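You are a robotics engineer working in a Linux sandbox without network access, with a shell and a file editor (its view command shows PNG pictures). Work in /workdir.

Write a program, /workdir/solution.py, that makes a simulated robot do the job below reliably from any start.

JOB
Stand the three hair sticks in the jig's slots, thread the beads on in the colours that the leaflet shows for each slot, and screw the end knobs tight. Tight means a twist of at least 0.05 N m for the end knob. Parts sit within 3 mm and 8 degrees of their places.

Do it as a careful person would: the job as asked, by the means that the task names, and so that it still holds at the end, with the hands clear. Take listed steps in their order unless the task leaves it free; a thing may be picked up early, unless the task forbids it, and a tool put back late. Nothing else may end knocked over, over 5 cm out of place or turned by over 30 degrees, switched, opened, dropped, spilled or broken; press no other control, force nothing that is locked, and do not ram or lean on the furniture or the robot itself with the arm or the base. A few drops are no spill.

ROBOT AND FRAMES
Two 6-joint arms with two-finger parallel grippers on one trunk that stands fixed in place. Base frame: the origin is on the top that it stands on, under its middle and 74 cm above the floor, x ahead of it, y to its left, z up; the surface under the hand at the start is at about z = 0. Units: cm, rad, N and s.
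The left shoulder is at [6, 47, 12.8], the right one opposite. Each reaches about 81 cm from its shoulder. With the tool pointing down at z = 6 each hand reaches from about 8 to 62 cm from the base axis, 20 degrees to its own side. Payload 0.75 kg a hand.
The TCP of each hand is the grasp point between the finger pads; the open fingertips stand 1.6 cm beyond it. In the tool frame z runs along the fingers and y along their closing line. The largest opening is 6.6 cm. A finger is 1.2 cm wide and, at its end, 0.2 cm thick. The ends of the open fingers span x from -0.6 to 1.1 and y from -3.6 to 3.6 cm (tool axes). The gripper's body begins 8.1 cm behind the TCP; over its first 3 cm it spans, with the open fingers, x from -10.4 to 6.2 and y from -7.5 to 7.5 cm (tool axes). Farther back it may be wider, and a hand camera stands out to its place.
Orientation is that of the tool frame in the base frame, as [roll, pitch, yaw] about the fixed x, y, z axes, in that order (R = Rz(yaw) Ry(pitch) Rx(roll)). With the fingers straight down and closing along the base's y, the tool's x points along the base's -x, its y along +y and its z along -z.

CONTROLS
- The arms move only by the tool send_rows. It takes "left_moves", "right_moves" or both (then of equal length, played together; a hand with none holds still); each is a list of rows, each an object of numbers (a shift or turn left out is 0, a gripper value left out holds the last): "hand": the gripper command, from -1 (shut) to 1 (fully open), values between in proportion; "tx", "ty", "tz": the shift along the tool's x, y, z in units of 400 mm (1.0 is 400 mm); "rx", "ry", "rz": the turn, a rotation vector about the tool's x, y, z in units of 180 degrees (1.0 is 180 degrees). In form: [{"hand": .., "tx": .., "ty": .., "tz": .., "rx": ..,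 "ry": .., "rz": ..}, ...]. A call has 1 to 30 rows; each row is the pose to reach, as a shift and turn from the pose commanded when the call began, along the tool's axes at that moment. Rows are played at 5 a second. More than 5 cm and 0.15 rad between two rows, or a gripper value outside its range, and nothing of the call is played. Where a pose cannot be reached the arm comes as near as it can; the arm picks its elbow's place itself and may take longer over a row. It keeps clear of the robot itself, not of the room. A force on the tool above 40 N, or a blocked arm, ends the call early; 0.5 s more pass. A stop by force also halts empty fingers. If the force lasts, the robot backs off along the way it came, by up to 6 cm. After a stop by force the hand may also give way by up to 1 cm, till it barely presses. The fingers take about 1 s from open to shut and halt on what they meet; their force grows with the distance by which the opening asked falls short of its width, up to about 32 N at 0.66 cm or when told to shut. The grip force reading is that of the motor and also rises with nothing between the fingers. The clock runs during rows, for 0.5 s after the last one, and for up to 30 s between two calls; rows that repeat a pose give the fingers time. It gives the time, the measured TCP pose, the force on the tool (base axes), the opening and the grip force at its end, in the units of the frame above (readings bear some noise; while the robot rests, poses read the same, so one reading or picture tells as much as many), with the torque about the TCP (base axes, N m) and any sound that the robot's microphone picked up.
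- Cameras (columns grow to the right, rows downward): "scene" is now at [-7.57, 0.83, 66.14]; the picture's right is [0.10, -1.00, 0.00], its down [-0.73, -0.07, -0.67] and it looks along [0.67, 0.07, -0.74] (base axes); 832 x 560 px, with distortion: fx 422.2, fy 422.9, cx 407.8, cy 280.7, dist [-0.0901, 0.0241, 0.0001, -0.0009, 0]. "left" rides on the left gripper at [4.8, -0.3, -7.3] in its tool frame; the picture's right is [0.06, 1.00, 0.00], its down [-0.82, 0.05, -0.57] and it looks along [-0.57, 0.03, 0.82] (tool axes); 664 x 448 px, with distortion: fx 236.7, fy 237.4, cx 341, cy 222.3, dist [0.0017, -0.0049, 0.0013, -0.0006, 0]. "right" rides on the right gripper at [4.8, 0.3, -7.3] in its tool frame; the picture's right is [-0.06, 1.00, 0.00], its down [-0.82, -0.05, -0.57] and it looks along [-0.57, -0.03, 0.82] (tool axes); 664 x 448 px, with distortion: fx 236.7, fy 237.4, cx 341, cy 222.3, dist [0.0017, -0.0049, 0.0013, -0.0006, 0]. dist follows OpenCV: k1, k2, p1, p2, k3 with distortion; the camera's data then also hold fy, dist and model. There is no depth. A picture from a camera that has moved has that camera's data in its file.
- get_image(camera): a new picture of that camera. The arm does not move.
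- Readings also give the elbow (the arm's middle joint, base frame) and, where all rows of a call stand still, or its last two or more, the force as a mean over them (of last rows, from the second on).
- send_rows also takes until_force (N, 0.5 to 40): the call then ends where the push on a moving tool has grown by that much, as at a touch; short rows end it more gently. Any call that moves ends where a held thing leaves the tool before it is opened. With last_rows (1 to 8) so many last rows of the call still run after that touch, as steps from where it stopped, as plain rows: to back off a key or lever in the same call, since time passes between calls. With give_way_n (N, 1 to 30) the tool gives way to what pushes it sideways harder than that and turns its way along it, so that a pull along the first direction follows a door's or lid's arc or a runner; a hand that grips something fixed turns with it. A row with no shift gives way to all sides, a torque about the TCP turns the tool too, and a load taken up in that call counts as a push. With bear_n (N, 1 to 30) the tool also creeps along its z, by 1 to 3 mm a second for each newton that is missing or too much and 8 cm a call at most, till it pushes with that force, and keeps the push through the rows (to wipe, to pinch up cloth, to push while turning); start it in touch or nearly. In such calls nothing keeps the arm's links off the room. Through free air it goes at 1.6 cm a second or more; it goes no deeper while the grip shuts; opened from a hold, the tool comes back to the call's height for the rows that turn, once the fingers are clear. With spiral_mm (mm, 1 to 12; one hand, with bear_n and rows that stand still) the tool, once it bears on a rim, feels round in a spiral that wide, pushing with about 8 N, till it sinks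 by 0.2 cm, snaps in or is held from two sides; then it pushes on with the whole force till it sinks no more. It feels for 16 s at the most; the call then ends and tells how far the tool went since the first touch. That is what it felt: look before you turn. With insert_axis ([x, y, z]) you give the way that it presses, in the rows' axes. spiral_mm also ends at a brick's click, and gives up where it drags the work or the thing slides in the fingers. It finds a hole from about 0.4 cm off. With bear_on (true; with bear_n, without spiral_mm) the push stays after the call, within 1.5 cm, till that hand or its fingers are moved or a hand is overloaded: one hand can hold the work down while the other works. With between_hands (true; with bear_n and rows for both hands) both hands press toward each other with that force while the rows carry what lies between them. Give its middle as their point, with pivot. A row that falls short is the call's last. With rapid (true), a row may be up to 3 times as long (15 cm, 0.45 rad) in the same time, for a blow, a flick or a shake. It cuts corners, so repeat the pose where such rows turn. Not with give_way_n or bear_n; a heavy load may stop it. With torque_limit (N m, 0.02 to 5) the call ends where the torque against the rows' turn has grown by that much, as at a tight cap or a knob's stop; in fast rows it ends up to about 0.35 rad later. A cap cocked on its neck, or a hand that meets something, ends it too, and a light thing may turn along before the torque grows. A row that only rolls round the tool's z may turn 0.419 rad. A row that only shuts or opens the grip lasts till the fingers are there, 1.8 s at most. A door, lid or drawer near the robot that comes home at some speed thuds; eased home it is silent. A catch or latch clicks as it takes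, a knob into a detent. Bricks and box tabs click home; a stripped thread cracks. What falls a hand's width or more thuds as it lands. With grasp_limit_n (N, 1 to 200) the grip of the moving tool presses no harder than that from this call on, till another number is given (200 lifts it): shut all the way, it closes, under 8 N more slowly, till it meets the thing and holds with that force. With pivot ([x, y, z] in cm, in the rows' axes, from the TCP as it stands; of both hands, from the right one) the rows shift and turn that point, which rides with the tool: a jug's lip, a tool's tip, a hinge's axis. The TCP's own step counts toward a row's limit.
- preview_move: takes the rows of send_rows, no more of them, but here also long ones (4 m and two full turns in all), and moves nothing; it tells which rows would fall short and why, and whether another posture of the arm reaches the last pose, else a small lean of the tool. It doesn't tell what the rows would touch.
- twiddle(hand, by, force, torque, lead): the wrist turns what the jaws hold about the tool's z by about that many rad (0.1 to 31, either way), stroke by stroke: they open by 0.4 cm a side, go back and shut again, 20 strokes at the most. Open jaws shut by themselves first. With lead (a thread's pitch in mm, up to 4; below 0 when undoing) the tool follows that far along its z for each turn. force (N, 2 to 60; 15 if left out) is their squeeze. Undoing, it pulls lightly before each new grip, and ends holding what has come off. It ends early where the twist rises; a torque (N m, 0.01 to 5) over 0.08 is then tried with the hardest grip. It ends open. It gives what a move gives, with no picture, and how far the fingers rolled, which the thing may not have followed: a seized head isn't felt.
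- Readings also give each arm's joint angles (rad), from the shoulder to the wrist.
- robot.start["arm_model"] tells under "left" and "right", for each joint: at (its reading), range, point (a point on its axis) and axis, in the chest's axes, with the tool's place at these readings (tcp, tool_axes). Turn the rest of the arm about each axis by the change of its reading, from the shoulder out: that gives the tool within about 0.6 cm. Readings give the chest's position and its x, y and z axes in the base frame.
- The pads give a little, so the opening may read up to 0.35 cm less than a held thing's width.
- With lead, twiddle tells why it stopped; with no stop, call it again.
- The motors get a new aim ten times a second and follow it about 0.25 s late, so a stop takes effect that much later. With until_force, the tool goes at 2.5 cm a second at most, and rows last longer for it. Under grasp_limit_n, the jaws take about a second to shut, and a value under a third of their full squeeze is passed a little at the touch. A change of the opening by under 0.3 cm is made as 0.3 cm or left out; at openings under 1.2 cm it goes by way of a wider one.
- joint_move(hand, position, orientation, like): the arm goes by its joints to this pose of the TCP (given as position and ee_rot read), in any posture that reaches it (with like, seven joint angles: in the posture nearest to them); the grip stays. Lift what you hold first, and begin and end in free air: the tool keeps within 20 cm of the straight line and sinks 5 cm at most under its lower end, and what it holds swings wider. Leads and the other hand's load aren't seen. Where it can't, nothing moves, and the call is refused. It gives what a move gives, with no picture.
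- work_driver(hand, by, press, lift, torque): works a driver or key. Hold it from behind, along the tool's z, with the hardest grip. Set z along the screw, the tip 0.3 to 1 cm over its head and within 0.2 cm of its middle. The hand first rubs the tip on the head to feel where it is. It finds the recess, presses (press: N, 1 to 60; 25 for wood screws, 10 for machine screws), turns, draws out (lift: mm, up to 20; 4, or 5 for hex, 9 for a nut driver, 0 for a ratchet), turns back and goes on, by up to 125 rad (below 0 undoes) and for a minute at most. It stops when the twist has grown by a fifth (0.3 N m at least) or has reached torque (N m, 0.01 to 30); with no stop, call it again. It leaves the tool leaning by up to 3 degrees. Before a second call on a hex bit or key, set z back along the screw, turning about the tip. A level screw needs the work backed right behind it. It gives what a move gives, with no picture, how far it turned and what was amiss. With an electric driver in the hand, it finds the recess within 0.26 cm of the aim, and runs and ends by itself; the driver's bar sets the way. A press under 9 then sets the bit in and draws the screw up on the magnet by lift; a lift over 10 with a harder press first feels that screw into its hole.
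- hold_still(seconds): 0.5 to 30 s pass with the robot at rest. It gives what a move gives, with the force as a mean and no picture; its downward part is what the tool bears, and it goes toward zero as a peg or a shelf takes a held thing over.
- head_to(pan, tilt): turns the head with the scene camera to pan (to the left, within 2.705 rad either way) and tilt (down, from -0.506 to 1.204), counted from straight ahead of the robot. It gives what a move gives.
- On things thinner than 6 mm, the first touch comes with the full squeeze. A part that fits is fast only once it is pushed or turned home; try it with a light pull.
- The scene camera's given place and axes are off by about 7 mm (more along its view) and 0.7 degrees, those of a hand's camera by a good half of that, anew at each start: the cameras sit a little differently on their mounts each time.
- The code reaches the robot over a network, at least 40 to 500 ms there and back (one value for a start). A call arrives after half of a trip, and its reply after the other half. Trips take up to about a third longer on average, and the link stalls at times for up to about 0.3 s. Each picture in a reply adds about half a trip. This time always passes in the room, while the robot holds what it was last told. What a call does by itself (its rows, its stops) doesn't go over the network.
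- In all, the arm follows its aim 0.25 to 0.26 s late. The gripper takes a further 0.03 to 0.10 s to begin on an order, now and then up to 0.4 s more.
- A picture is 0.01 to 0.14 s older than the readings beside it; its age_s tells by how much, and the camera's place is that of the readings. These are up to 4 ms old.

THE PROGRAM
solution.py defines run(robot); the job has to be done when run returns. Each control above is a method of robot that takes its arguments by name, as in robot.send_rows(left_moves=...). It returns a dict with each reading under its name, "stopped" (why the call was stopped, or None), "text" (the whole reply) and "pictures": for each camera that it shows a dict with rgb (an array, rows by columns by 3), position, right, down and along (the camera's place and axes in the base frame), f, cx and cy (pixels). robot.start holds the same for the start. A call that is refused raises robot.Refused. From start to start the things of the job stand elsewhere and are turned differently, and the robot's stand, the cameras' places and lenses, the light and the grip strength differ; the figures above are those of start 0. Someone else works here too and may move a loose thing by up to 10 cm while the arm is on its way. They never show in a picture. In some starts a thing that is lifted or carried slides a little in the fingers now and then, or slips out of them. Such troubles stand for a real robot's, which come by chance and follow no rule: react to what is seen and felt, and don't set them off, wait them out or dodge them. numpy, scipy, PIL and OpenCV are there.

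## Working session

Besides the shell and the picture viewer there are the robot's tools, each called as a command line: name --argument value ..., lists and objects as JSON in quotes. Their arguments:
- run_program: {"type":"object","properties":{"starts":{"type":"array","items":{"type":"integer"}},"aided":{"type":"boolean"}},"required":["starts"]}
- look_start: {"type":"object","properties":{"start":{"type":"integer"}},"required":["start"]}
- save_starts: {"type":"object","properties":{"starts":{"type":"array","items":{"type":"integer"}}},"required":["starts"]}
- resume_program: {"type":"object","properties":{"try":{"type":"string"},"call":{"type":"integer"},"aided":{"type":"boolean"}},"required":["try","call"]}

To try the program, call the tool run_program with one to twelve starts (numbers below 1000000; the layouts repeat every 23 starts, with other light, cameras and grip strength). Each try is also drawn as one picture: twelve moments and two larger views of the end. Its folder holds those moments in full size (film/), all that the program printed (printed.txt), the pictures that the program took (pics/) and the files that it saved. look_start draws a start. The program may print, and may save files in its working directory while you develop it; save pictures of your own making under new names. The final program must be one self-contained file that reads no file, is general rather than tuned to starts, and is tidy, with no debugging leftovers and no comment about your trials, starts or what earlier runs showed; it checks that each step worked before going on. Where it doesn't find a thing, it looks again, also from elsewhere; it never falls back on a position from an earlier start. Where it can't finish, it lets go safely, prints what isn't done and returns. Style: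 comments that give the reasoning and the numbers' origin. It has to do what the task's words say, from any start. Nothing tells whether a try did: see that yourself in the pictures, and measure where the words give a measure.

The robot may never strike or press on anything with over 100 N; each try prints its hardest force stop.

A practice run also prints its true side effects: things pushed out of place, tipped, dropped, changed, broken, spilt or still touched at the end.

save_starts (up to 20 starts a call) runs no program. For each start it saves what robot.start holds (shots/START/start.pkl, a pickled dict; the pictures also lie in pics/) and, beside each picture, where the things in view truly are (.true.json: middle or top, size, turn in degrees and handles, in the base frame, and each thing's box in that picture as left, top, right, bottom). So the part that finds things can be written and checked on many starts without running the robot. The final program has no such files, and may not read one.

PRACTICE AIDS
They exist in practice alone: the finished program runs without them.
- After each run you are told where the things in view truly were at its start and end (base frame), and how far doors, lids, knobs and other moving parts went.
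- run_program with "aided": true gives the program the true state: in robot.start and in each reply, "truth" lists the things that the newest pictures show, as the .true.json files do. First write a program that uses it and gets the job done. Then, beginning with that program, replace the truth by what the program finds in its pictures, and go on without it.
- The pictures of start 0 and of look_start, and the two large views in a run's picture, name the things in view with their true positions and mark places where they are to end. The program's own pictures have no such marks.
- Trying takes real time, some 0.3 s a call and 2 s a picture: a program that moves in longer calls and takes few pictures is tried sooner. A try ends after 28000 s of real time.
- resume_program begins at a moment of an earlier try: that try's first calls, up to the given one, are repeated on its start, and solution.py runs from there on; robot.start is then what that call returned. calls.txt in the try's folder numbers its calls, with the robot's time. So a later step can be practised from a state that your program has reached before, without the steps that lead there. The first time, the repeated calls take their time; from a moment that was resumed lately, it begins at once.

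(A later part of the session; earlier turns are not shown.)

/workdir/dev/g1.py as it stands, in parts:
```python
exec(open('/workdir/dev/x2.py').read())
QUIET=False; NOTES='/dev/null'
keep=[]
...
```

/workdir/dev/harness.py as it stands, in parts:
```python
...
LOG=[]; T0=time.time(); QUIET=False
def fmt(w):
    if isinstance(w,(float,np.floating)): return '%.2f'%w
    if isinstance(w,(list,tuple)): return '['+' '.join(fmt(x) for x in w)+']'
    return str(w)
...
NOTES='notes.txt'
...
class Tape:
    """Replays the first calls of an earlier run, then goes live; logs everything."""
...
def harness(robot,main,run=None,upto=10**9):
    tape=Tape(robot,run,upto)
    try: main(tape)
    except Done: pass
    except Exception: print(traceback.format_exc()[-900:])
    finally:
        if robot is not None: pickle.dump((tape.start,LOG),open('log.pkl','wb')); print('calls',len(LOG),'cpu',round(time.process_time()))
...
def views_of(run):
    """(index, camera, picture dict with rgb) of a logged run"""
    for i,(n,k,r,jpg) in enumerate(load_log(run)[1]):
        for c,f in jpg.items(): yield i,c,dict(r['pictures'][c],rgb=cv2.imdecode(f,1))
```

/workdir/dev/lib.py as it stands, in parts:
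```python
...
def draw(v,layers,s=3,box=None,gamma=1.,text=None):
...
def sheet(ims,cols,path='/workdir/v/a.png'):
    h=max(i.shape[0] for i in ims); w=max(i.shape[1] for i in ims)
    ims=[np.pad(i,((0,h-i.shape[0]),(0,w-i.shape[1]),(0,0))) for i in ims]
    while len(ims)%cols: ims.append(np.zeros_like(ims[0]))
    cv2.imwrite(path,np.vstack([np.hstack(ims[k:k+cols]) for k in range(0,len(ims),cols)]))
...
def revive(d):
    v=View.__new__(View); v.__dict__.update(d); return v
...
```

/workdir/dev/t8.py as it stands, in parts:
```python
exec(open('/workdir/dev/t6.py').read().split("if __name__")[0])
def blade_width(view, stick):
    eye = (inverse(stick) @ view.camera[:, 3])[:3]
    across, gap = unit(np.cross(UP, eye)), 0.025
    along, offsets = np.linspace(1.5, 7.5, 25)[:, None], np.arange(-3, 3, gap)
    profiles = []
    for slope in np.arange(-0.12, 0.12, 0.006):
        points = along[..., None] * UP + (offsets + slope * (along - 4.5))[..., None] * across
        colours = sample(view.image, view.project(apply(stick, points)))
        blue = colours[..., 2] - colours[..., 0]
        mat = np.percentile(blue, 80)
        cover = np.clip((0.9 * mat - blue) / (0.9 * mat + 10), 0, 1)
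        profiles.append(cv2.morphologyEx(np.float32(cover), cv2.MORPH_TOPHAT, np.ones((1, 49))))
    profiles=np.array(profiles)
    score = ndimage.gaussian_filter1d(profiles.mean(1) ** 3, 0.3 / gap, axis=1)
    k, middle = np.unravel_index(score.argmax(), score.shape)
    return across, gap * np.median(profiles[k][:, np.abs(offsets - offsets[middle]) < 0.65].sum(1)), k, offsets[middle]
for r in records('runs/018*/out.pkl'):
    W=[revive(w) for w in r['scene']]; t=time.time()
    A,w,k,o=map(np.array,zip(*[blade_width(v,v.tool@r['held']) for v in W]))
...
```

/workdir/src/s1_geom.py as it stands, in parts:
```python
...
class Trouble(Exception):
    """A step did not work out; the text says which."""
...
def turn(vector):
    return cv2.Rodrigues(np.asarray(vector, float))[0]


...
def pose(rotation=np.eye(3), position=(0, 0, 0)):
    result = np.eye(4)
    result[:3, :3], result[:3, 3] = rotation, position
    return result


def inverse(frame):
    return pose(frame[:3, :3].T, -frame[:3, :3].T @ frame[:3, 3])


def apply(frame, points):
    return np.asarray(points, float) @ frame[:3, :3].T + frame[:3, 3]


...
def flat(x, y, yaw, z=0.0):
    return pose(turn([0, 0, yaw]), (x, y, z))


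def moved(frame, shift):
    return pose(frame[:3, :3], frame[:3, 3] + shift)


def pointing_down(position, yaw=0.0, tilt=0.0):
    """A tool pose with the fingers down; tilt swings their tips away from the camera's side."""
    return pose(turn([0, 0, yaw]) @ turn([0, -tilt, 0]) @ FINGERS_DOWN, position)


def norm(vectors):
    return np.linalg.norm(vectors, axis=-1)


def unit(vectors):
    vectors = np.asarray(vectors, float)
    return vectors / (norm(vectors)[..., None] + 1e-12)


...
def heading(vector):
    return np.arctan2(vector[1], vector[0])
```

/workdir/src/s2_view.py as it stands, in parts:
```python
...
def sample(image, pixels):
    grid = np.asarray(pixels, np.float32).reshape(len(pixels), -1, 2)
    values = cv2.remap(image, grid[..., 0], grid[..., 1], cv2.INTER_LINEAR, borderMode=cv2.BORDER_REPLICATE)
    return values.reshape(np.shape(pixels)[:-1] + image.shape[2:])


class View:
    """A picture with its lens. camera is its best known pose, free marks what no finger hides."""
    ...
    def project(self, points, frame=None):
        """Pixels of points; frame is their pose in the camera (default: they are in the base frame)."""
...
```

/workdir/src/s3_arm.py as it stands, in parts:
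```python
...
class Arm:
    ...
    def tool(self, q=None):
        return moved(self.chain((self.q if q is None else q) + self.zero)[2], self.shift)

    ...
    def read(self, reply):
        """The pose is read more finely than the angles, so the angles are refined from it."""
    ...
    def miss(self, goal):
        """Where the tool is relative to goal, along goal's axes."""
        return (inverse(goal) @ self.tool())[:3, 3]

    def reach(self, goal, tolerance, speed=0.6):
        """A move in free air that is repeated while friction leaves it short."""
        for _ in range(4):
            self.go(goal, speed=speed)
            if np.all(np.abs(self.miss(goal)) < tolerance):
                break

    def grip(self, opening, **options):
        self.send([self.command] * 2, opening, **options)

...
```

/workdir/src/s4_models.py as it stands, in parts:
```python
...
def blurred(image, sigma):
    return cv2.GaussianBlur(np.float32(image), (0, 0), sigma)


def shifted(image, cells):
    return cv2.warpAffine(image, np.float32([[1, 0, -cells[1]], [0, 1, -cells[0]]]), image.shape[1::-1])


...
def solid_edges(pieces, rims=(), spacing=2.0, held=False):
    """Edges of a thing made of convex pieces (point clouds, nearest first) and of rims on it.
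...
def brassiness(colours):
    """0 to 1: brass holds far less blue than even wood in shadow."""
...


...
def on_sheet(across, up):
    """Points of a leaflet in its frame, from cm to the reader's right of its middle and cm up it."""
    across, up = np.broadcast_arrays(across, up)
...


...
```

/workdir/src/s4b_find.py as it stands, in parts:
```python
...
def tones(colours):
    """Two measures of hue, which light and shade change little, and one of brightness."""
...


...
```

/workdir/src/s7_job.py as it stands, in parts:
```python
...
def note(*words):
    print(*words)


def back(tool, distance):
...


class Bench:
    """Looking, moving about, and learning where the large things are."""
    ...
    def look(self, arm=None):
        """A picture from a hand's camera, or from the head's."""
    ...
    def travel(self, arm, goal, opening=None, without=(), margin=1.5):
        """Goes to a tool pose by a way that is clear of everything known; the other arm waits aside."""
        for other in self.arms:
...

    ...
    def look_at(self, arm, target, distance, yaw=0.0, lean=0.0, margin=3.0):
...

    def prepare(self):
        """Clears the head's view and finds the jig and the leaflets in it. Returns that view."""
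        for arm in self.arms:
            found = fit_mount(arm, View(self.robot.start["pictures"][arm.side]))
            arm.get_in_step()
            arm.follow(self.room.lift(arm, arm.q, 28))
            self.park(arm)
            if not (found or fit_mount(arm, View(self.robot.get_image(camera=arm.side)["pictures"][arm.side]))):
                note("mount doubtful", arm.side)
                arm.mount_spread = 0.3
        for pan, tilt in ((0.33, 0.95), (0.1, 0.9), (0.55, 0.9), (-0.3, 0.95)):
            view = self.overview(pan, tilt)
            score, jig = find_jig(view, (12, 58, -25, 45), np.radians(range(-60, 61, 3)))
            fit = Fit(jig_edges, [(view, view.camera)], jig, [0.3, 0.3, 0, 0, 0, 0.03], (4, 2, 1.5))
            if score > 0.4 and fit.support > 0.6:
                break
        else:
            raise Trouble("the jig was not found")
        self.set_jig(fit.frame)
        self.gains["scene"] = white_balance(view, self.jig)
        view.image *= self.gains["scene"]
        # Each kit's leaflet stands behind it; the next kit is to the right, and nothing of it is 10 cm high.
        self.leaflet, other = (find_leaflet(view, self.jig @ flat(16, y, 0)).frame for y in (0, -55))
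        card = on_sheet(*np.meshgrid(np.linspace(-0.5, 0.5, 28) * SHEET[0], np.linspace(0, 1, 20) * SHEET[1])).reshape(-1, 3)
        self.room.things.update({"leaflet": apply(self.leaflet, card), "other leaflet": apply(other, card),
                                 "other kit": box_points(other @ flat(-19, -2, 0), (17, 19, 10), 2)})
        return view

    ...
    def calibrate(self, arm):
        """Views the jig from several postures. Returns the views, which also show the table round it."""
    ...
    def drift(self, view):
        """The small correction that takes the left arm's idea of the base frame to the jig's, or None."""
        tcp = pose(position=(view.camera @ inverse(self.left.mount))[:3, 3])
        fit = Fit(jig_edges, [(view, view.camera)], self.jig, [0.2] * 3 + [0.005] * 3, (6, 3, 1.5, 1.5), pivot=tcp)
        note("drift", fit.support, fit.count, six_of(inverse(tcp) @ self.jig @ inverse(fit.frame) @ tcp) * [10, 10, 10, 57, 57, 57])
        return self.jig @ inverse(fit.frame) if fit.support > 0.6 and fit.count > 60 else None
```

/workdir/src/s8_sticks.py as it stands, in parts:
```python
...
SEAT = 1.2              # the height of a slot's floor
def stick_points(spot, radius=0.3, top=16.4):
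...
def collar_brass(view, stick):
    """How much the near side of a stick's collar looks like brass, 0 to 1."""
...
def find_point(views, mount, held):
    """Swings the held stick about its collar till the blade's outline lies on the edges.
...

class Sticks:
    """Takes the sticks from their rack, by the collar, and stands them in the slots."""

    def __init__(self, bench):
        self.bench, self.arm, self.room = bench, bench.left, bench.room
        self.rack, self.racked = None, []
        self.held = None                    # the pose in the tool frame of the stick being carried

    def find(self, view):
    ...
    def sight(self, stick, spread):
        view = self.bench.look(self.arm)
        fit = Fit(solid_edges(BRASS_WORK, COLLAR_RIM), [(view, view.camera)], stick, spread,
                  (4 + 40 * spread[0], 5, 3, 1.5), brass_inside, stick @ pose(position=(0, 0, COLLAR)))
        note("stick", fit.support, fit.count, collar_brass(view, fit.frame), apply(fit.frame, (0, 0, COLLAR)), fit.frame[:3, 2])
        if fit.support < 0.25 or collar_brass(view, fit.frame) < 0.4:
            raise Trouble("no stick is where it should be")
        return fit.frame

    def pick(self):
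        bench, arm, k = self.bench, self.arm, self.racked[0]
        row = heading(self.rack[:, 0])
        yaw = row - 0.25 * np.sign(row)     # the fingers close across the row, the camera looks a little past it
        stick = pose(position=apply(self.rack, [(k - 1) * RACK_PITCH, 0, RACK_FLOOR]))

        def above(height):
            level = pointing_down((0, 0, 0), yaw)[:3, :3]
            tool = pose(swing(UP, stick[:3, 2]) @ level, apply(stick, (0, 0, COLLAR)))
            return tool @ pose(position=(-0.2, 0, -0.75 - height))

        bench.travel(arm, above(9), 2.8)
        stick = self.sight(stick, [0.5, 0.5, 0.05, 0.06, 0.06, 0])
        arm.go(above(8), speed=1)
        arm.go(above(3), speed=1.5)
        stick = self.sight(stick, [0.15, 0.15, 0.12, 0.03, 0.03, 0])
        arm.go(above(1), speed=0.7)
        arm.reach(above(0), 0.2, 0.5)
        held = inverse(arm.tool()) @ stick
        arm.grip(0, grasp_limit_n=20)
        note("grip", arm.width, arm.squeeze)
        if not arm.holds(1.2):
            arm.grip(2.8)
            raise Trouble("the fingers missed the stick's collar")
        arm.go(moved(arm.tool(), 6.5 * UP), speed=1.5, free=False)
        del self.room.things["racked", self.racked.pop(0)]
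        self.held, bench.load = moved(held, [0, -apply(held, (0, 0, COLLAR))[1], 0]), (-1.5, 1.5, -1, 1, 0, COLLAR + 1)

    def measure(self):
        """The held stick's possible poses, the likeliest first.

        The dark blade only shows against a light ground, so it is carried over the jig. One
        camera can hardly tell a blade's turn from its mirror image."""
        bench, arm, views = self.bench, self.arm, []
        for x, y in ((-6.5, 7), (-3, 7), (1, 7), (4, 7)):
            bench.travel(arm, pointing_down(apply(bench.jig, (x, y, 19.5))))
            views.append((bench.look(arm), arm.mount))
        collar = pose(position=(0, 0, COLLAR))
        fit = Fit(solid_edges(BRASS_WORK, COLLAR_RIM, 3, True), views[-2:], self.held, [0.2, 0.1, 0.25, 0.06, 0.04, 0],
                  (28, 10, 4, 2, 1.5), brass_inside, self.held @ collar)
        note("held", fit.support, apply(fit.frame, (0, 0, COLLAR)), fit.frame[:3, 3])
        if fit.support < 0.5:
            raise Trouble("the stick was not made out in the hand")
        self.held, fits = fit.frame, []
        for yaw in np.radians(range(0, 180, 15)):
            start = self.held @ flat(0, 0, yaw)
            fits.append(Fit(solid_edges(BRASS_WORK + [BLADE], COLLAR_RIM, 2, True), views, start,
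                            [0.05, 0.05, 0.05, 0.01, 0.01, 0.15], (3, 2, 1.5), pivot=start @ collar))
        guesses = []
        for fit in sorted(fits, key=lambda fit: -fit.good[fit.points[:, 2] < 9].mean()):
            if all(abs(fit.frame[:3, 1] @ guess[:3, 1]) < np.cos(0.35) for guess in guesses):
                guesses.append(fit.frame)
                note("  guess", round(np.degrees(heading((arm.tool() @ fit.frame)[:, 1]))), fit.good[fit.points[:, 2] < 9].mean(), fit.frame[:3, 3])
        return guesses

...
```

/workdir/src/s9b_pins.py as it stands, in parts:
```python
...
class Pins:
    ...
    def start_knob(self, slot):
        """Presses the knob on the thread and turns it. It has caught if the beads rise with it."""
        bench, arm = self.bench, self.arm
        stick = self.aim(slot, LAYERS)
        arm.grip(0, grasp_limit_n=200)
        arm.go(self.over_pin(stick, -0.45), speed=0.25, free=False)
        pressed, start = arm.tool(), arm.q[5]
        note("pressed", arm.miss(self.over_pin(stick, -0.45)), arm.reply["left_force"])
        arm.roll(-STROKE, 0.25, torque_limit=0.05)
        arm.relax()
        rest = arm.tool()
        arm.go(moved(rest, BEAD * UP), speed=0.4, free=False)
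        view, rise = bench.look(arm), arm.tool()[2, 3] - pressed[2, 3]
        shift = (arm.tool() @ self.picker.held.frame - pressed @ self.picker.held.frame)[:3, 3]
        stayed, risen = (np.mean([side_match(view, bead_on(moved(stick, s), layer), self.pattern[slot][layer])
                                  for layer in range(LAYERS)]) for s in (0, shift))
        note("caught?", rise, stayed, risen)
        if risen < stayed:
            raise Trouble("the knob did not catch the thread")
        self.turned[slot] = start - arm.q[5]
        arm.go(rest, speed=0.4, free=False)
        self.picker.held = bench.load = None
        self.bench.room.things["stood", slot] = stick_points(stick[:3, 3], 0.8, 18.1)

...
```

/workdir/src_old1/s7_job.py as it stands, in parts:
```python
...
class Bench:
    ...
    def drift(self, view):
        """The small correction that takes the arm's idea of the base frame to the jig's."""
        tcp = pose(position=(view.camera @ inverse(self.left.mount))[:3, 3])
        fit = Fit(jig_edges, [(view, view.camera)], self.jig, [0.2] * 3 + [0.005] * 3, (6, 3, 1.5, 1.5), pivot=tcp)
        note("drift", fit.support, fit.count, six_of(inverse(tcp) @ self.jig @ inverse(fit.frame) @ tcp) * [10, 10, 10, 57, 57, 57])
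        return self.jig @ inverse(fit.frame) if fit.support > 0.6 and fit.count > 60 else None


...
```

```bash
cd /workdir; python - <<'EOF'
s=open('src/s8_sticks.py').read()
head,rest=s.split("class Sticks:")
head+='''def blade_width(view, stick):
    """The direction across the blade that the head's picture shows, and the blade's width that way.

    The blade is the one narrow stripe near its expected place that hides the mat's blue."""
    across, gap = unit(np.cross(UP, (inverse(stick) @ view.camera[:, 3])[:3])), 0.025
    along, offsets, stripes = np.linspace(1.5, 7.5, 25)[:, None], np.arange(-3, 3, gap), []
    for slope in np.arange(-0.2, 0.2, 0.006):
        points = along[..., None] * UP + (offsets + slope * (along - 4.5))[..., None] * across
        blue = sample(view.image, view.project(apply(stick, points))) @ [-1, 0, 1]
        mat = 0.9 * np.percentile(blue, 80)
        hidden = np.float32(np.clip((mat - blue) / (mat + 10), 0, 1))
        stripes.append(cv2.morphologyEx(hidden, cv2.MORPH_TOPHAT, np.ones((1, int(1.25 / gap)))))
    score = ndimage.gaussian_filter1d(np.mean(stripes, 1) ** 3, 0.3 / gap, axis=1)
    best, middle = np.unravel_index(score.argmax(), score.shape)
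    return across, gap * np.median(stripes[best][:, np.abs(offsets - offsets[middle]) < 0.65].sum(1))


'''
a,b=rest.split("    def measure(self):")
a=a.replace("collar_brass(view, fit.frame) < 0.4","collar_brass(view, fit.frame) < 0.2").replace("fit.support < 0.25 or","fit.support < 0.2 or")
a=a.replace("arm.grip(0, grasp_limit_n=20)","arm.grip(0, grasp_limit_n=200)")
new='''    def find_turn(self):
        """Rolls the stick before the head's camera; the blade's changing width tells how it is turned."""
        bench, arm = self.bench, self.arm
        eye = bench.face_jig()
        middle = eye + 30 * unit(apply(bench.jig, (-10, -6, 0)) - eye)          # with the bare mat behind it
        bench.travel(arm, back(pointing_down(middle, heading(middle - arm.shoulder), 0.9), 6))
        seen = []
        for roll in arm.command[5] + np.radians(np.arange(-82.5, 83, 15)):
            arm.roll(roll, 0.3)
            seen.append(blade_width(bench.look(), arm.tool() @ self.held))
        across, widths = (np.array(x) for x in zip(*seen))
        yaws = np.radians(range(180))
        misfit = [np.std(np.ptp(across @ turn(yaw * UP) @ SECTION.T, axis=1) - widths) for yaw in yaws]
        note("turn", int(np.argmin(misfit)), min(misfit), widths)
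        if min(misfit) > 0.1:               # the widths themselves scatter by 0.17 over half a turn
            raise Trouble("the blade was not made out")
        self.held = self.held @ flat(0, 0, yaws[np.argmin(misfit)])

    def fit_held(self, views):
        """Fits the brass work in the hand. The stick may have slid along the fingers since last seen."""
        fits = []
        for slide in (0, -0.7, 0.6, -1.4):
            start = moved(self.held, slide * UP)
            fits.append(Fit(solid_edges(BRASS_WORK, COLLAR_RIM, 3, True), [(view, self.arm.mount) for view in views],
                            start, [0.2, 0.1, 0.25, 0.06, 0.04, 0], (28, 10, 4, 2, 1.5), brass_inside,
                            start @ pose(position=(0, 0, COLLAR))))
            if fits[-1].support > 0.65:
                break
        fit = max(fits, key=lambda fit: fit.support)
        note("held", [fit.support for fit in fits], apply(fit.frame, (0, 0, COLLAR)), fit.frame[:3, 3])
        if fit.support < 0.45:
            raise Trouble("the stick was not made out in the hand")
        return fit.frame

    def measure(self):
        """The dark blade's point shows only against a light ground, so it is carried across the jig."""
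        bench, arm, views = self.bench, self.arm, []
        for x in np.linspace(-9, 4, 6):
            bench.travel(arm, pointing_down(apply(bench.jig, (x, 7, 19.5))))
            views.append(bench.look(arm))
        self.held = find_point(views, arm.mount, self.fit_held(views))

    def insert(self, slot):
        """Lowers the blade into a slot, which takes it from 0.15 cm off. Returns whether it is in.

        The soft arm lags its command when the point lands beside the slot."""
        bench, arm = self.bench, self.arm
        mouth = bench.jig @ flat(0, SLOTS[slot], 0, BLOCK[2])
        if (mouth @ inverse(self.held))[:3, 1] @ bench.jig[:3, 1] < 0:
            self.held = self.held @ flat(0, 0, np.pi)

        def at(height, aside=0.0):
            return mouth @ pose(position=(aside, 0, height)) @ inverse(self.held)

        bench.travel(arm, at(2.5))
        arm.go(at(1.5), speed=0.5)
        mouth = inverse(bench.drift(bench.look(arm))) @ mouth
        for aside in (0, 0.12, -0.12, 0.25, -0.25):
            arm.go(at(0.9, aside), speed=0.5)
            arm.reach(at(0.3, aside), (0.05, 0.05, 0.15), 0.4)
            for height in (-0.35, -0.7):
                arm.go(at(height, aside), speed=0.5, free=False)
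            note("  peck", aside, arm.miss(at(-0.7, aside)))
            if arm.miss(at(-0.7, aside))[2] > -0.5:
                for height in (-1.2, -2, -3, -3.7, -4.3):
                    arm.go(at(height, aside), speed=0.5, free=False)
                    if arm.miss(at(height, aside))[2] < -1.5:
                        break
                point = (inverse(mouth) @ arm.tool() @ self.fit_held([bench.look(arm)]))[:3, 3]
                note("  depth", arm.miss(at(height, aside)), point)
                if point[2] < -2 and norm(point[:2]) < 0.8:
                    return True
                break
        arm.go(moved(arm.tool(), (at(2.5)[2, 3] - arm.tool()[2, 3]) * UP), speed=1, free=False)
        return False

    def stand(self, slot):
        bench, arm = self.bench, self.arm
        if self.held is None:
            self.pick()
        else:
            self.measure()
        self.find_turn()
        self.measure()
        if not self.insert(slot):
            raise Trouble("the blade did not go into the slot")
        arm.grip(2.6)
        self.held = bench.load = None
        stick = bench.jig @ flat(0, SLOTS[slot], 0, SEAT)
        self.room.things["stood", slot] = stick_points(stick[:3, 3])
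        arm.go(moved(arm.tool(), 8.5 * UP), speed=2)
        self.sight(stick, [0.15, 0.15, 0.1, 0.02, 0.02, 0])
'''
open('src/s8_sticks.py','w').write(head+"class Sticks:"+a+new)
s=open('src/s7_job.py').read()
s=s.replace('''        return self.jig @ inverse(fit.frame) if fit.support > 0.6 and fit.count > 60 else None''','''        if fit.support < 0.6 or fit.count < 60:
            raise Trouble("the jig is not where it was")
        return self.jig @ inverse(fit.frame)''').replace("to the jig's, or None.","to the jig's.")
s=s.replace('''    def prepare(self):''','''    def face_jig(self):
        """Turns the head to the jig. Returns where its camera then is."""
        self.robot.head_to(pan=heading(self.jig[:3, 3]) - 0.15, tilt=0.95)
        return self.look().camera[:3, 3]

    def prepare(self):''')
open('src/s7_job.py','w').write(s)
EOF
python - <<'EOF'
exec(open('/workdir/dev/harness.py').read())
ims=[]
for run in ('018_start4','018_start6','018_start7'):
    for i,c,p in views_of(run):
        if i in (23,25): 
            v=View(p); ims.append(draw(v,[],1,(100,0,560,260),text=run+' %d'%i))
sheet(ims,2)
EOF
```

```text
(no output)
```

View /workdir/v/a.png

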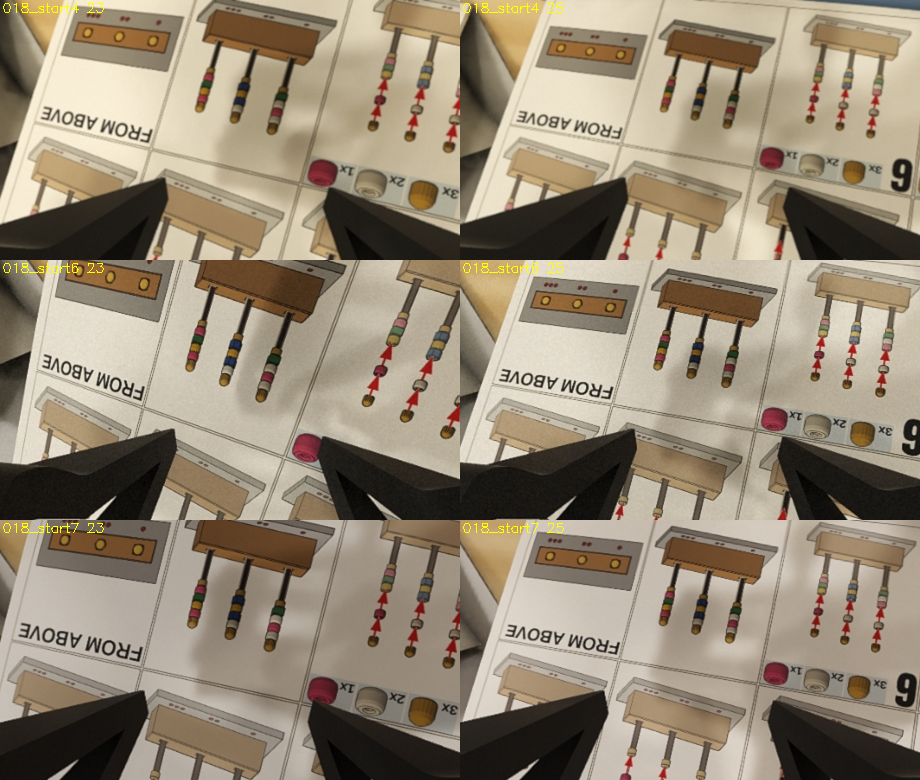

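```bash
cd /workdir; cat > dev/t9.py <<'EOF'
exec(open('/workdir/dev/harness.py').read())
out=[]
for d in sorted(glob.glob('runs/01[678]_*')):
    run=d[5:]; LOG.clear(); NOTES='/dev/null'
    try:
        tape=Tape(None,run); b=Bench(tape); S=Sticks(b); scene=b.prepare(); S.find(scene); b.calibrate(b.left); V=[]
        for distance, lean in ((17, 0.5), (14, 0.6), (20, 0.4)):
            v=b.look_at(b.left, apply(b.leaflet, on_sheet(5, 9)), distance, 0, lean)
            if v: V.append(v.__dict__)
        out.append((run,b.leaflet,V,scene.__dict__))
    except BaseException as e: print(run,repr(e))
pickle.dump(out,open('dev/leaf.pkl','wb')); print(len(out))
EOF
time python dev/t9.py; cat > dev/t10.py <<'EOF'
exec(open('/workdir/dev/harness.py').read())
ims=[]
for run,L,V,sc in pickle.load(open('dev/leaf.pkl','rb'))[:6]:
    for v in map(revive,V):
        a,u=np.meshgrid(np.arange(-.5,10.5,.04),np.arange(13,4,-.04))
        ims.append(np.uint8(np.clip(sample(v.image,v.project(apply(L,on_sheet(a,u)))),0,255))[...,::-1])
sheet(ims,4)
EOF
python dev/t10.py
```

```text
9
real	0m15.959s
user	0m26.260s
sys	0m0.360s
```

View /workdir/v/a.png

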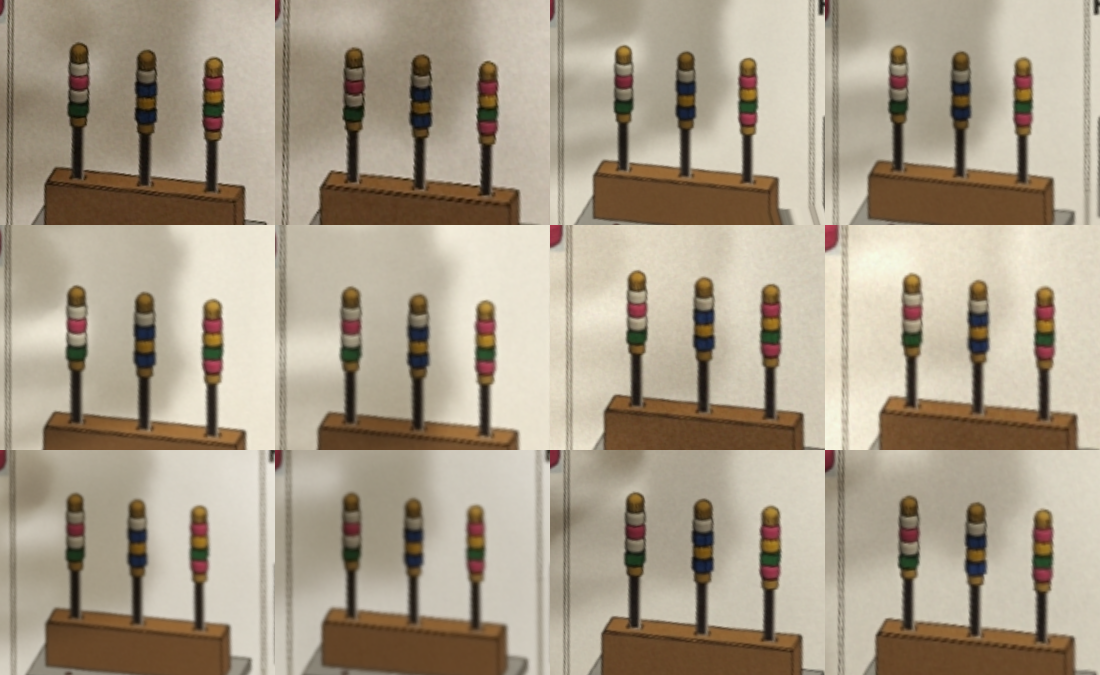

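```bash
cd /workdir; cat > src/s7b_leaflet.py <<'EOF'


# ---------------------------------------------------------------- reading the leaflet

LAYERS = 4
# The printed colours as log(red / green) and log(blue / green) against the paper.
INKS = {"white": (0, 0), "pink": (0.85, 0.25), "yellow": (0.25, -1.0), "green": (-0.5, -0.4), "blue": (-0.4, 0.55)}


def read_drawing(view, leaflet):
    """The beads of slots 1 to 3, from the bottom up, in the drawing of the finished sticks; or None.

    The drawing is in the leaflet's lowest row, with slot 1 (one dot) on the left. Its sticks are
    found by what does not depend on the beads: a brass knob and collar over a black blade."""
    cell = 0.04
    across, up = np.meshgrid(np.arange(-1.5, 11.5, cell), np.arange(14, 4, -cell))
    panel = sample(view.image, view.project(apply(leaflet, on_sheet(across, up))))
    paper = blurred(cv2.morphologyEx(blurred(panel, 2), cv2.MORPH_CLOSE, np.ones((1, 31))), 6)
    panel = blurred(panel / (paper + 1) * 200, 1.5)
    light, brass = np.clip(panel.mean(2) / 100 - 0.7, 0, 1), np.float32(brassiness(panel + [60, 60, 0] * (panel > 60)))
    best = 0.0, None
    for pitch in np.arange(2.3, 3.0, 0.05) / cell:          # between the sticks; the other sizes go with it
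        def at(image, down, aside=0.0):
            return shifted(np.float32(image), (down * pitch, aside * pitch))

        cues = [at(brass, 0), at(brass, 1), at(light, -0.23), 1 - at(brass, 1.2), 1 - at(light, 1.25), 1 - at(light, 1.55),
                *(at(light, 1.35, side) for side in (-0.17, 0.17))]
        stick = blurred(np.prod(cues, 0), 2)
        for drop in np.arange(0.04, 0.18, 0.02):
            score = np.min([at(stick, k * drop, k) for k in range(3)], 0)
            if score.max() > best[0]:
                best = score.max(), (np.unravel_index(score.argmax(), score.shape), pitch, drop)
    if best[0] < 0.1:
        return None
    (row, column), pitch, drop = best[1]
    spots = [[(column + k * pitch, row + (k * drop + 0.235 + 0.194 * above) * pitch) for above in range(LAYERS)[::-1]]
             for k in range(3)]
    hues = tones(sample(panel, spots))[..., :2]
    gaps = norm(hues[:, :, None] - np.array(list(INKS.values())))
    note("leaflet", best[0], pitch * cell, drop, gaps.min(2).max(), hues)
    return [[list(INKS)[k] for k in beads] for beads in gaps.argmin(2)] if gaps.min(2).max() < 0.45 else None


def read_leaflet(bench):
    """Reads the drawing with the left hand's camera, from one place after another till two readings agree."""
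    readings = []
    for distance, yaw, lean in ((17, 0, 0.5), (20, 0, 0.4), (18, -0.4, 0.5), (18, 0.4, 0.5), (23, 0, 0.3), (16, -0.2, 0.4)):
        view = bench.look_at(bench.left, apply(bench.leaflet, on_sheet(5, 9)), distance, yaw, lean)
        reading = view and read_drawing(view, bench.leaflet)
        if reading and reading in readings:
            return reading
        readings.append(reading)
    raise Trouble("the leaflet could not be read")
EOF
sed -i '/^LAYERS = 4$/d' src/s9b_pins.py
cat > dev/t10.py <<'EOF'
exec(open('/workdir/dev/harness.py').read())
H=[]
def note(*w): print(*[fmt(x) for x in w[1:-1]],end=' '); H.append(w[-1])
P=[["green", "white", "pink", "white"], ["blue", "yellow", "blue", "white"], ["pink", "green", "yellow", "pink"]]
for run,L,V,sc in pickle.load(open('dev/leaf.pkl','rb')):
    for v in map(revive,V):
        t=time.time(); print(run,read_drawing(v,L)==P,round(time.time()-t,1))
H=np.array(H)
for k in INKS: h=H[:,np.array(P)==k].reshape(-1,2); print(k,h.mean(0),h.std(0),h.min(0),h.max(0))
EOF
python dev/t10.py
```

```text
0.82 2.70 0.10 0.10 016_start1 True 0.2
0.69 2.70 0.12 0.15 016_start1 True 0.1
0.79 2.50 0.10 0.12 016_start2 True 0.1
0.70 2.50 0.08 0.13 016_start2 True 0.1
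0.75 2.75 0.08 0.11 017_start2 True 0.2
0.68 2.70 0.10 0.17 017_start2 True 0.1
0.82 2.70 0.10 0.16 017_start3 True 0.1
0.66 2.70 0.10 0.16 017_start3 True 0.1
0.74 2.50 0.10 0.15 017_start4 True 0.1
0.55 2.55 0.08 0.18 017_start4 True 0.1
0.82 2.70 0.08 0.10 017_start5 True 0.1
0.65 2.70 0.08 0.14 017_start5 True 0.1
0.69 2.50 0.08 0.14 018_start4 True 0.1
0.55 2.55 0.10 0.21 018_start4 True 0.1
0.86 2.70 0.10 0.13 018_start6 True 0.1
0.67 2.70 0.08 0.13 018_start6 True 0.1
0.83 2.60 0.10 0.13 018_start7 True 0.1
0.73 2.60 0.10 0.15 018_start7 True 0.1
white [ 0.04 -0.07] [0.01 0.01] [ 0.01 -0.09] [ 0.06 -0.05]
pink [0.86 0.29] [0.03 0.03] [0.81 0.22] [0.94 0.34]
yellow [ 0.27 -0.97] [0.01 0.06] [ 0.24 -1.12] [ 0.3  -0.84]
green [-0.53 -0.43] [0.04 0.02] [-0.6  -0.48] [-0.4  -0.37]
blue [-0.27  0.52] [0.03 0.02] [-0.33  0.46] [-0.2   0.57]
```

```bash
cd /workdir; python - <<'EOF'
s=open('src/s7b_leaflet.py').read()
s=s.replace('INKS = {"white": (0, 0), "pink": (0.85, 0.25), "yellow": (0.25, -1.0), "green": (-0.5, -0.4), "blue": (-0.4, 0.55)}','INKS = {"white": (0.04, -0.07), "pink": (0.86, 0.29), "yellow": (0.27, -0.97), "green": (-0.53, -0.43), "blue": (-0.27, 0.52)}')
s=s.replace("np.float32(brassiness(panel + [60, 60, 0] * (panel > 60)))","np.clip(np.minimum(-tones(panel)[..., 1] / 0.6, panel[..., 0] / 80), 0, 1)")
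s=s.replace("gaps.min(2).max() < 0.45","gaps.min(2).max() < 0.35").replace("gaps.min(2).max(), hues)","gaps.min(2).max())")
open('src/s7b_leaflet.py','w').write(s)
s=open('dev/t10.py').read()
s=s.replace("for x in w[1:-1]],end=' '); H.append(w[-1])","for x in w[1:]],end=' ')").split("H=np.array")[0]
open('dev/t10.py','w').write(s)
EOF
python dev/t10.py | tr '\n' ';'; cat dev/y1.py; cp dev/y1.py solution.py
```

```text
0.66 2.70 0.10 0.10 016_start1 True 0.2;0.57 2.75 0.10 0.11 016_start1 True 0.1;0.66 2.50 0.08 0.08 016_start2 True 0.1;0.58 2.55 0.10 0.04 016_start2 True 0.1;0.60 2.75 0.10 0.04 017_start2 True 0.1;0.56 2.75 0.10 0.06 017_start2 True 0.1;0.70 2.70 0.10 0.06 017_start3 True 0.1;0.58 2.70 0.10 0.09 017_start3 True 0.1;0.57 2.50 0.10 0.03 017_start4 True 0.1;0.46 2.50 0.08 0.12 017_start4 True 0.1;0.71 2.70 0.12 0.06 017_start5 True 0.1;0.61 2.70 0.08 0.05 017_start5 True 0.1;0.54 2.50 0.08 0.05 018_start4 True 0.1;0.45 2.55 0.10 0.13 018_start4 True 0.1;0.71 2.70 0.10 0.12 018_start6 True 0.1;0.62 2.70 0.10 0.04 018_start6 True 0.1;0.70 2.60 0.12 0.15 018_start7 True 0.1;0.60 2.60 0.10 0.05 018_start7 True 0.1;exec(open('/workdir/dev/harness.py').read())
_run=run
_work=Job.draw_back
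def run(robot): harness(robot,_run)
```

run_program --starts '[0]' --aided true

```text
start 0: the program ran to its end; ended at 404 s after 394 calls; force stops 0; side effects: none; picture: runs/019_start0/film.png
truly, at the start (base frame, cm): hair stick middle [29.3, 40.2, 8.6], turned -66.0 degrees; green bead middle [36.2, 2.2, 0.6], turned 155.0 degrees; white bead middle [45.8, 31.3, 0.6], turned -161.0 degrees; pink bead middle [44.6, -0.5, 0.6], turned -46.0 degrees; white bead middle [45.9, 35.8, 0.6], turned 124.0 degrees; hair stick middle [33.8, 40.5, 8.6], turned -131.0 degrees; blue bead middle [25.3, 8.1, 0.6], turned -64.0 degrees; yellow bead middle [39.9, -8.3, 0.6], turned -71.0 degrees; blue bead middle [32.2, 32.1, 0.6], turned 19.0 degrees; white bead middle [48.4, -10.3, 0.6], turned -110.0 degrees; hair stick middle [38.8, 40.6, 8.6], turned -21.0 degrees; pink bead middle [44.8, 40.0, 0.6], turned 142.0 degrees; green bead middle [40.5, 14.0, 0.6], turned -53.0 degrees; yellow bead middle [41.8, 9.2, 0.6], turned 57.0 degrees; pink bead middle [28.4, -2.7, 0.6], turned -164.0 degrees; end knob middle [31.8, -1.7, 0.7], turned -160.0 degrees
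truly, at the end (base frame, cm): hair stick middle [16.3, 21.8, 0.6], turned -59.0 degrees; green bead middle [36.2, 2.2, 0.6], turned 155.0 degrees; white bead middle [45.8, 31.3, 0.6], turned -161.0 degrees; pink bead middle [44.6, -0.5, 0.6], turned -46.0 degrees; white bead middle [45.9, 35.8, 0.6], turned 124.0 degrees; hair stick middle [33.0, 11.2, 9.0], turned -92.0 degrees; blue bead middle [25.3, 8.1, 0.6], turned -64.0 degrees; yellow bead middle [39.9, -8.3, 0.6], turned -71.0 degrees; blue bead middle [32.2, 32.1, 0.6], turned 19.0 degrees; white bead middle [48.4, -10.3, 0.6], turned -110.0 degrees; hair stick middle [33.0, 16.9, 9.0], turned -93.0 degrees; pink bead middle [44.8, 40.0, 0.6], turned 142.0 degrees; green bead middle [40.5, 14.0, 0.6], turned -53.0 degrees; yellow bead middle [41.8, 9.2, 0.6], turned 57.0 degrees; pink bead middle [28.4, -2.7, 0.6], turned -164.0 degrees; end knob middle [31.8, -1.7, 0.7], turned -160.0 degrees
While trying to stand a stick in slot 3: the blade was not made out.
While trying to stand a stick in slot 3: the blade was not made out.
While trying to stand a stick in slot 3: the blade was not made out.
While trying to stand a stick in slot 3: the blade was not made out.
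While trying to stand a stick in slot 3: stopped in row 12 (left hand): the held thing left the tool.
While trying to stand a stick in slot 3: the blade was not made out.
While trying to stand a stick in slot 2: the blade was not made out.
Traceback (most recent call last):
  File "<string>", line 49, in harness
  File "/workdir/src/s9z_run.py", line 91, in run
    stage()
    ~~~~~^^
  File "/workdir/src/s9z_run.py", line 69, in work
    step(attempt, *arguments)
    ~~~~^^^^^^^^^^^^^^^^^^^^^
  File "/workdir/src/s9z_run.py", line 27, in stand
    self.sticks.stand(slot)
    ~~~~~~~~~~~~~~~~~^^^^^^
  File "/workdir/src/s8_sticks.py", line 196, in stand
    self.pick()
    ~~~~~~~~~^^
  File "/workdir/src/s8_sticks.py", line 90, in pick
    bench, arm, k = self.bench, self.arm, self.racked[0]
                                          ~~~~~~~~~~~^^^
IndexError: list index out of range

calls 394 cpu 20
```

```bash
cd /workdir; cut -c1-200 runs/019_start0/notes.txt | head -70; cat dev/g4.py
```

```text
0| == find the kit and read the leaflet 0.00 0
8| rack 0.75 [34.8  40.75] 0.03
22| calibrated 7 7 [ 1.14  0.13 -0.37  0.83  0.86 -2.14] [ 1.05  0.9  -0.  ] 0.92
22| stock [[green 0.94 [36.  2.]] [pink 0.94 [46. 40.]] [pink 0.94 [44. -1.]] [pink 0.94 [28. -2.]] [knob 0.89 [38. -2.]] [white 0.87 [46. 36.]] [white 0.86 [46. 31.]] [knob 0.85 [31. -2.]] [green 0.8
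24| leaflet 0.67 2.65 0.10 0.10
26| leaflet 0.57 2.65 0.10 0.09
26| == stand a stick in slot 3 41.30 26
28| stick 0.36 31 0.98 [30.09 40.45 10.5 ] [-0.06 -0.02  1.  ]
31| stick 0.60 104 0.83 [30.01 40.47 10.51] [-0.04 -0.02  1.  ]
34| grip 1.13 31.70
62| turn 120 0.19 [0.38 0.41 0.4  0.98 0.88 0.8  0.7  0.49 0.62 0.76 0.83 0.93]
62| TROUBLE the blade was not made out
74| held [0.81] [0.26 0.   0.8 ] [ 0.05  0.   10.49]
74| point [-0.02  0.06] 0.87
101| turn 53 0.19 [0.93 0.91 0.28 0.28 0.35 0.22 0.33 0.3  0.41 0.47 0.49 0.92]
101| TROUBLE the blade was not made out
113| held [0.82] [0.25 0.   0.79] [ 0.05 -0.   10.49]
113| point [-0.02  0.06] 0.90
140| turn 52 0.19 [0.31 0.93 0.33 0.36 0.34 0.44 0.36 0.44 0.47 0.49 0.49 0.43]
140| TROUBLE the blade was not made out
152| held [0.82] [0.26 0.   0.79] [ 0.06 -0.   10.49]
152| point [-0.04  0.06] 0.89
179| turn 18 0.23 [0.28 0.89 0.94 0.93 0.85 0.23 0.28 0.29 0.41 0.42 0.35 0.29]
179| TROUBLE the blade was not made out
180| STOPPED send_rows stopped in row 12 (left hand): the held thing left the tool; the commanded pose is now the measured one
180| TROUBLE stopped in row 12 (left hand): the held thing left the tool
184| stick 0.58 52 0.71 [34.56 40.8  10.49] [-0.03  0.02  1.  ]
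187| stick 0.57 94 0.85 [34.57 40.77 10.5 ] [-0.02  0.03  1.  ]
190| grip 1.18 32.30
218| turn 110 0.17 [0.6  0.31 0.37 0.35 0.98 0.42 0.97 0.99 0.9  0.8  0.71 0.48]
218| TROUBLE the blade was not made out
230| held [0.81] [0.25 0.   0.48] [-0.01 -0.03 10.18]
230| point [ 0.04 -0.04] 0.81
257| turn 143 0.02 [0.63 0.75 0.82 0.92 0.99 0.95 0.99 1.   0.9  0.8  0.71 0.54]
269| held [0.84] [0.25 0.   0.68] [ 0.03 -0.   10.38]
269| point [0.   0.06] 0.93
272| drift 0.92 286 [-0.07  0.1  -0.31  0.08 -0.04 -0.08]
279|   peck 0 [-0.01  0.06 -0.09]
285| held [0.85] [0.26 0.   0.68] [ 0.05  0.09 10.37]
285|   depth [-0.01 -0.   -0.17] [-0.   -0.02 -4.13]
288| stick 0.47 44 0.65 [32.99 11.32 10.92] [0. 0. 1.]
288| == stand a stick in slot 2 294.60 288
290| stick 0.64 61 0.95 [39.59 40.7  10.51] [0.02 0.03 1.  ]
293| stick 0.65 107 0.83 [39.57 40.68 10.56] [0.02 0.04 1.  ]
296| grip 1.18 32.10
324| turn 94 0.22 [0.21 0.22 0.25 0.27 0.41 0.41 0.4  0.83 0.95 0.97 0.93 1.02]
324| TROUBLE the blade was not made out
336| held [0.84] [0.31 0.   0.69] [ 0.93  0.02 10.37]
336| point [ 0.02 -0.16] 0.52
363| turn 72 0.05 [0.91 0.81 0.75 0.66 0.31 0.66 0.76 0.84 0.95 0.97 0.93 1.01]
375| held [0.85] [0.31 0.   0.69] [ 0.94  0.01 10.37]
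375| point [-0.14  0.08] 0.92
378| drift 0.93 279 [-0.2   0.23 -0.21 -0.06  0.04  0.05]
385|   peck 0 [ 0.01  0.01 -0.05]
391| held [0.85] [0.32 0.   0.67] [ 0.94  0.01 10.35]
391|   depth [-0.06  0.05 -0.22] [-0.03  0.08 -4.07]
394| stick 0.63 65 0.77 [33.22 17.05 10.93] [ 0.01 -0.02  1.  ]
394| == stand a stick in slot 1 404.00 394
exec(open('/workdir/dev/harness.py').read())
ims=[]; box=eval(sys.argv[3]) if len(sys.argv)>3 else (290,110,390,240); s=float(sys.argv[4]) if len(sys.argv)>4 else 3
for run in sys.argv[1].split(','):
  for i,c,p in views_of(run):
    if i+1 in eval(sys.argv[2]): ims.append(draw(View(p),[],s,box,text=str(i+1)))
sheet(ims,int(sys.argv[5]) if len(sys.argv)>5 else 5)
```

```bash
cd /workdir; python dev/g4.py 019_start0 "(40,42,44,46,79,83,87,91,302,306)" "(280,180,540,440)" 1 5
```

```text
(no output)
```

View /workdir/v/a.png

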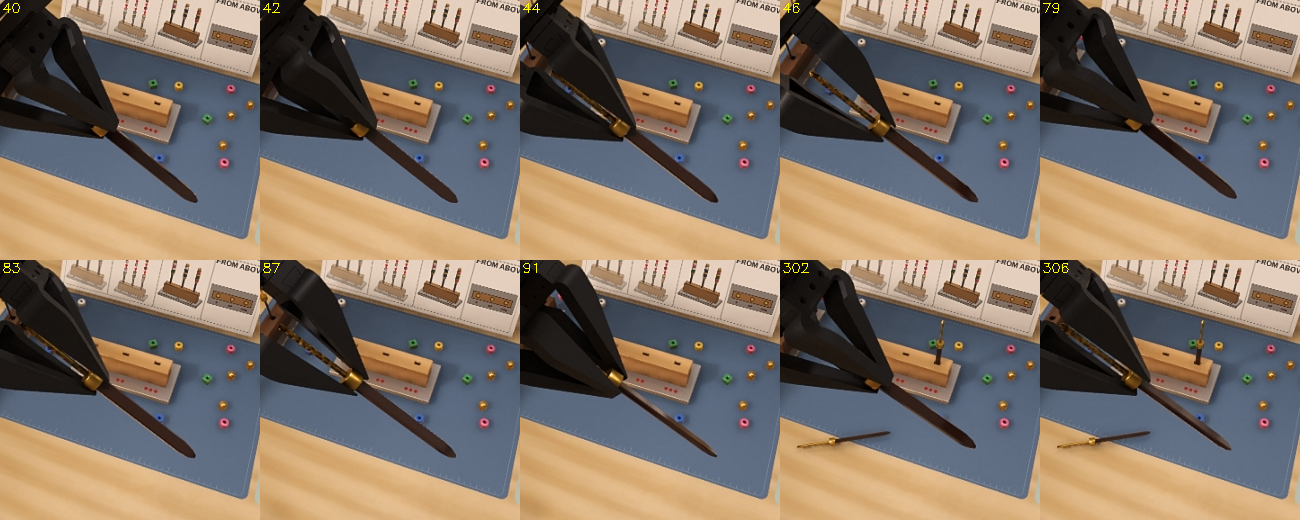

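```bash
cd /workdir; cat > dev/t11.py <<'EOF'
exec(open('/workdir/dev/harness.py').read())
NOTES='/dev/null'; D=[]
_bw=blade_width
def blade_width(v,s):
    r=_bw(v,s); D.append((v.__dict__,s,r[1])); return r
def checkpoint(o): return 0
os.chdir('/tmp'); harness(None,run,'019_start0'); os.chdir('/workdir')
pickle.dump(D,open('dev/bw.pkl','wb'))
ims=[]
for d,stick,w in D[:24]:
    view=revive(d); across=unit(np.cross(UP, (inverse(stick) @ view.camera[:, 3])[:3]))
    P=np.linspace(10,-1,220)[:,None,None]*UP+np.arange(-3,3,.05)[:,None]*across
    im=np.uint8(np.clip(sample(view.image,view.project(apply(stick,P))),0,255))[...,::-1].copy(); cv2.putText(im,'%.2f'%w,(2,12),0,.45,(0,255,255),1); ims.append(im)
sheet(ims,12)
EOF
python dev/t11.py | tail -3
```

```text
                                          ~~~~~~~~~~~^^^
IndexError: list index out of range
```

View /workdir/v/a.png

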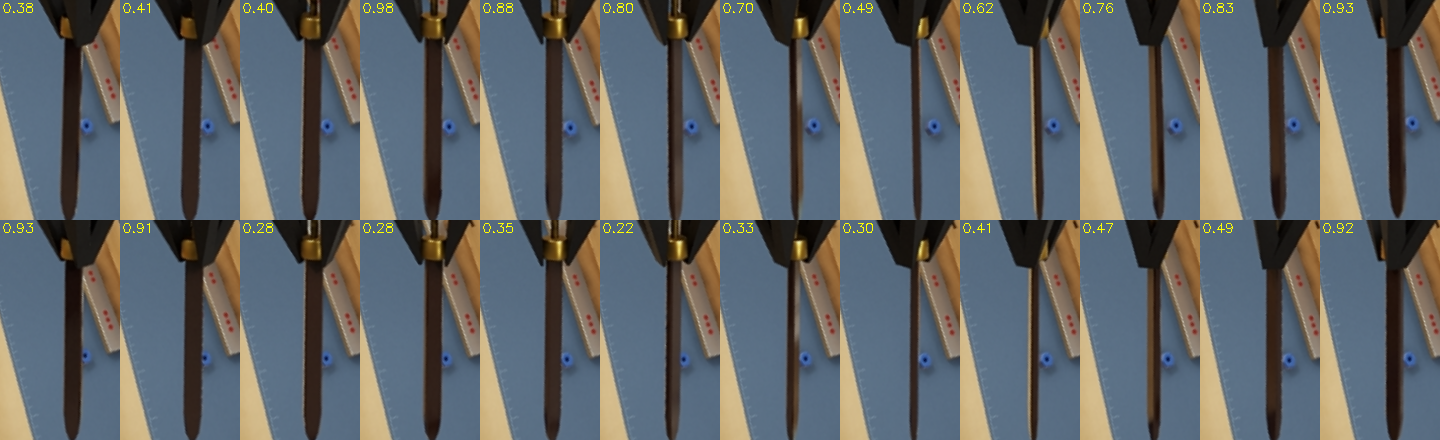

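```bash
cd /workdir; python - <<'EOF'
s=open('src/s8_sticks.py').read()
s=s.replace("np.linspace(1.5, 7.5, 25)[:, None], np.arange(-3, 3, gap), []","np.linspace(1.5, 7, 25)[:, None], np.arange(-3.2, 3.2, gap), []")
s=s.replace("np.arange(-0.2, 0.2, 0.006)","np.arange(-0.15, 0.15, 0.006)")
s=s.replace("0.3 / gap, axis=1)\n","0.3 / gap, axis=1) * (np.abs(offsets) < 1.8)\n")
open('src/s8_sticks.py','w').write(s)
EOF
cat > dev/t12.py <<'EOF'
exec(open('/workdir/dev/harness.py').read())
D=pickle.load(open('dev/bw.pkl','rb'))
for i in range(0,len(D),12):
    across,widths=(np.array(x) for x in zip(*[blade_width(revive(d),s) for d,s,_ in D[i:i+12]]))
    yaws = np.radians(range(180))
    misfit = [np.std(np.ptp(across @ turn(yaw * UP) @ SECTION.T, axis=1) - widths) for yaw in yaws]
    print(np.argmin(misfit),round(min(misfit),3),widths)
EOF
python dev/t12.py
```

```text
24 0.02 [0.97 0.95 1.   0.99 0.89 0.8  0.71 0.49 0.62 0.76 0.83 0.93]
25 0.028 [0.95 0.88 0.96 0.97 0.88 0.79 0.69 0.48 0.62 0.75 0.82 0.92]
25 0.017 [0.98 0.94 0.99 0.98 0.88 0.8  0.7  0.5  0.61 0.75 0.82 0.92]
23 0.023 [0.95 0.93 0.94 0.94 0.86 0.79 0.7  0.49 0.59 0.73 0.81 0.88]
143 0.021 [0.61 0.74 0.82 0.91 0.98 0.94 0.98 0.99 0.89 0.8  0.72 0.48]
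143 0.018 [0.62 0.75 0.83 0.92 0.99 0.95 1.   1.   0.9  0.8  0.71 0.54]
72 0.027 [0.91 0.8  0.76 0.64 0.44 0.66 0.75 0.83 0.95 0.97 0.93 1.02]
72 0.028 [0.91 0.82 0.77 0.67 0.45 0.66 0.76 0.84 0.95 0.98 0.93 1.01]
```

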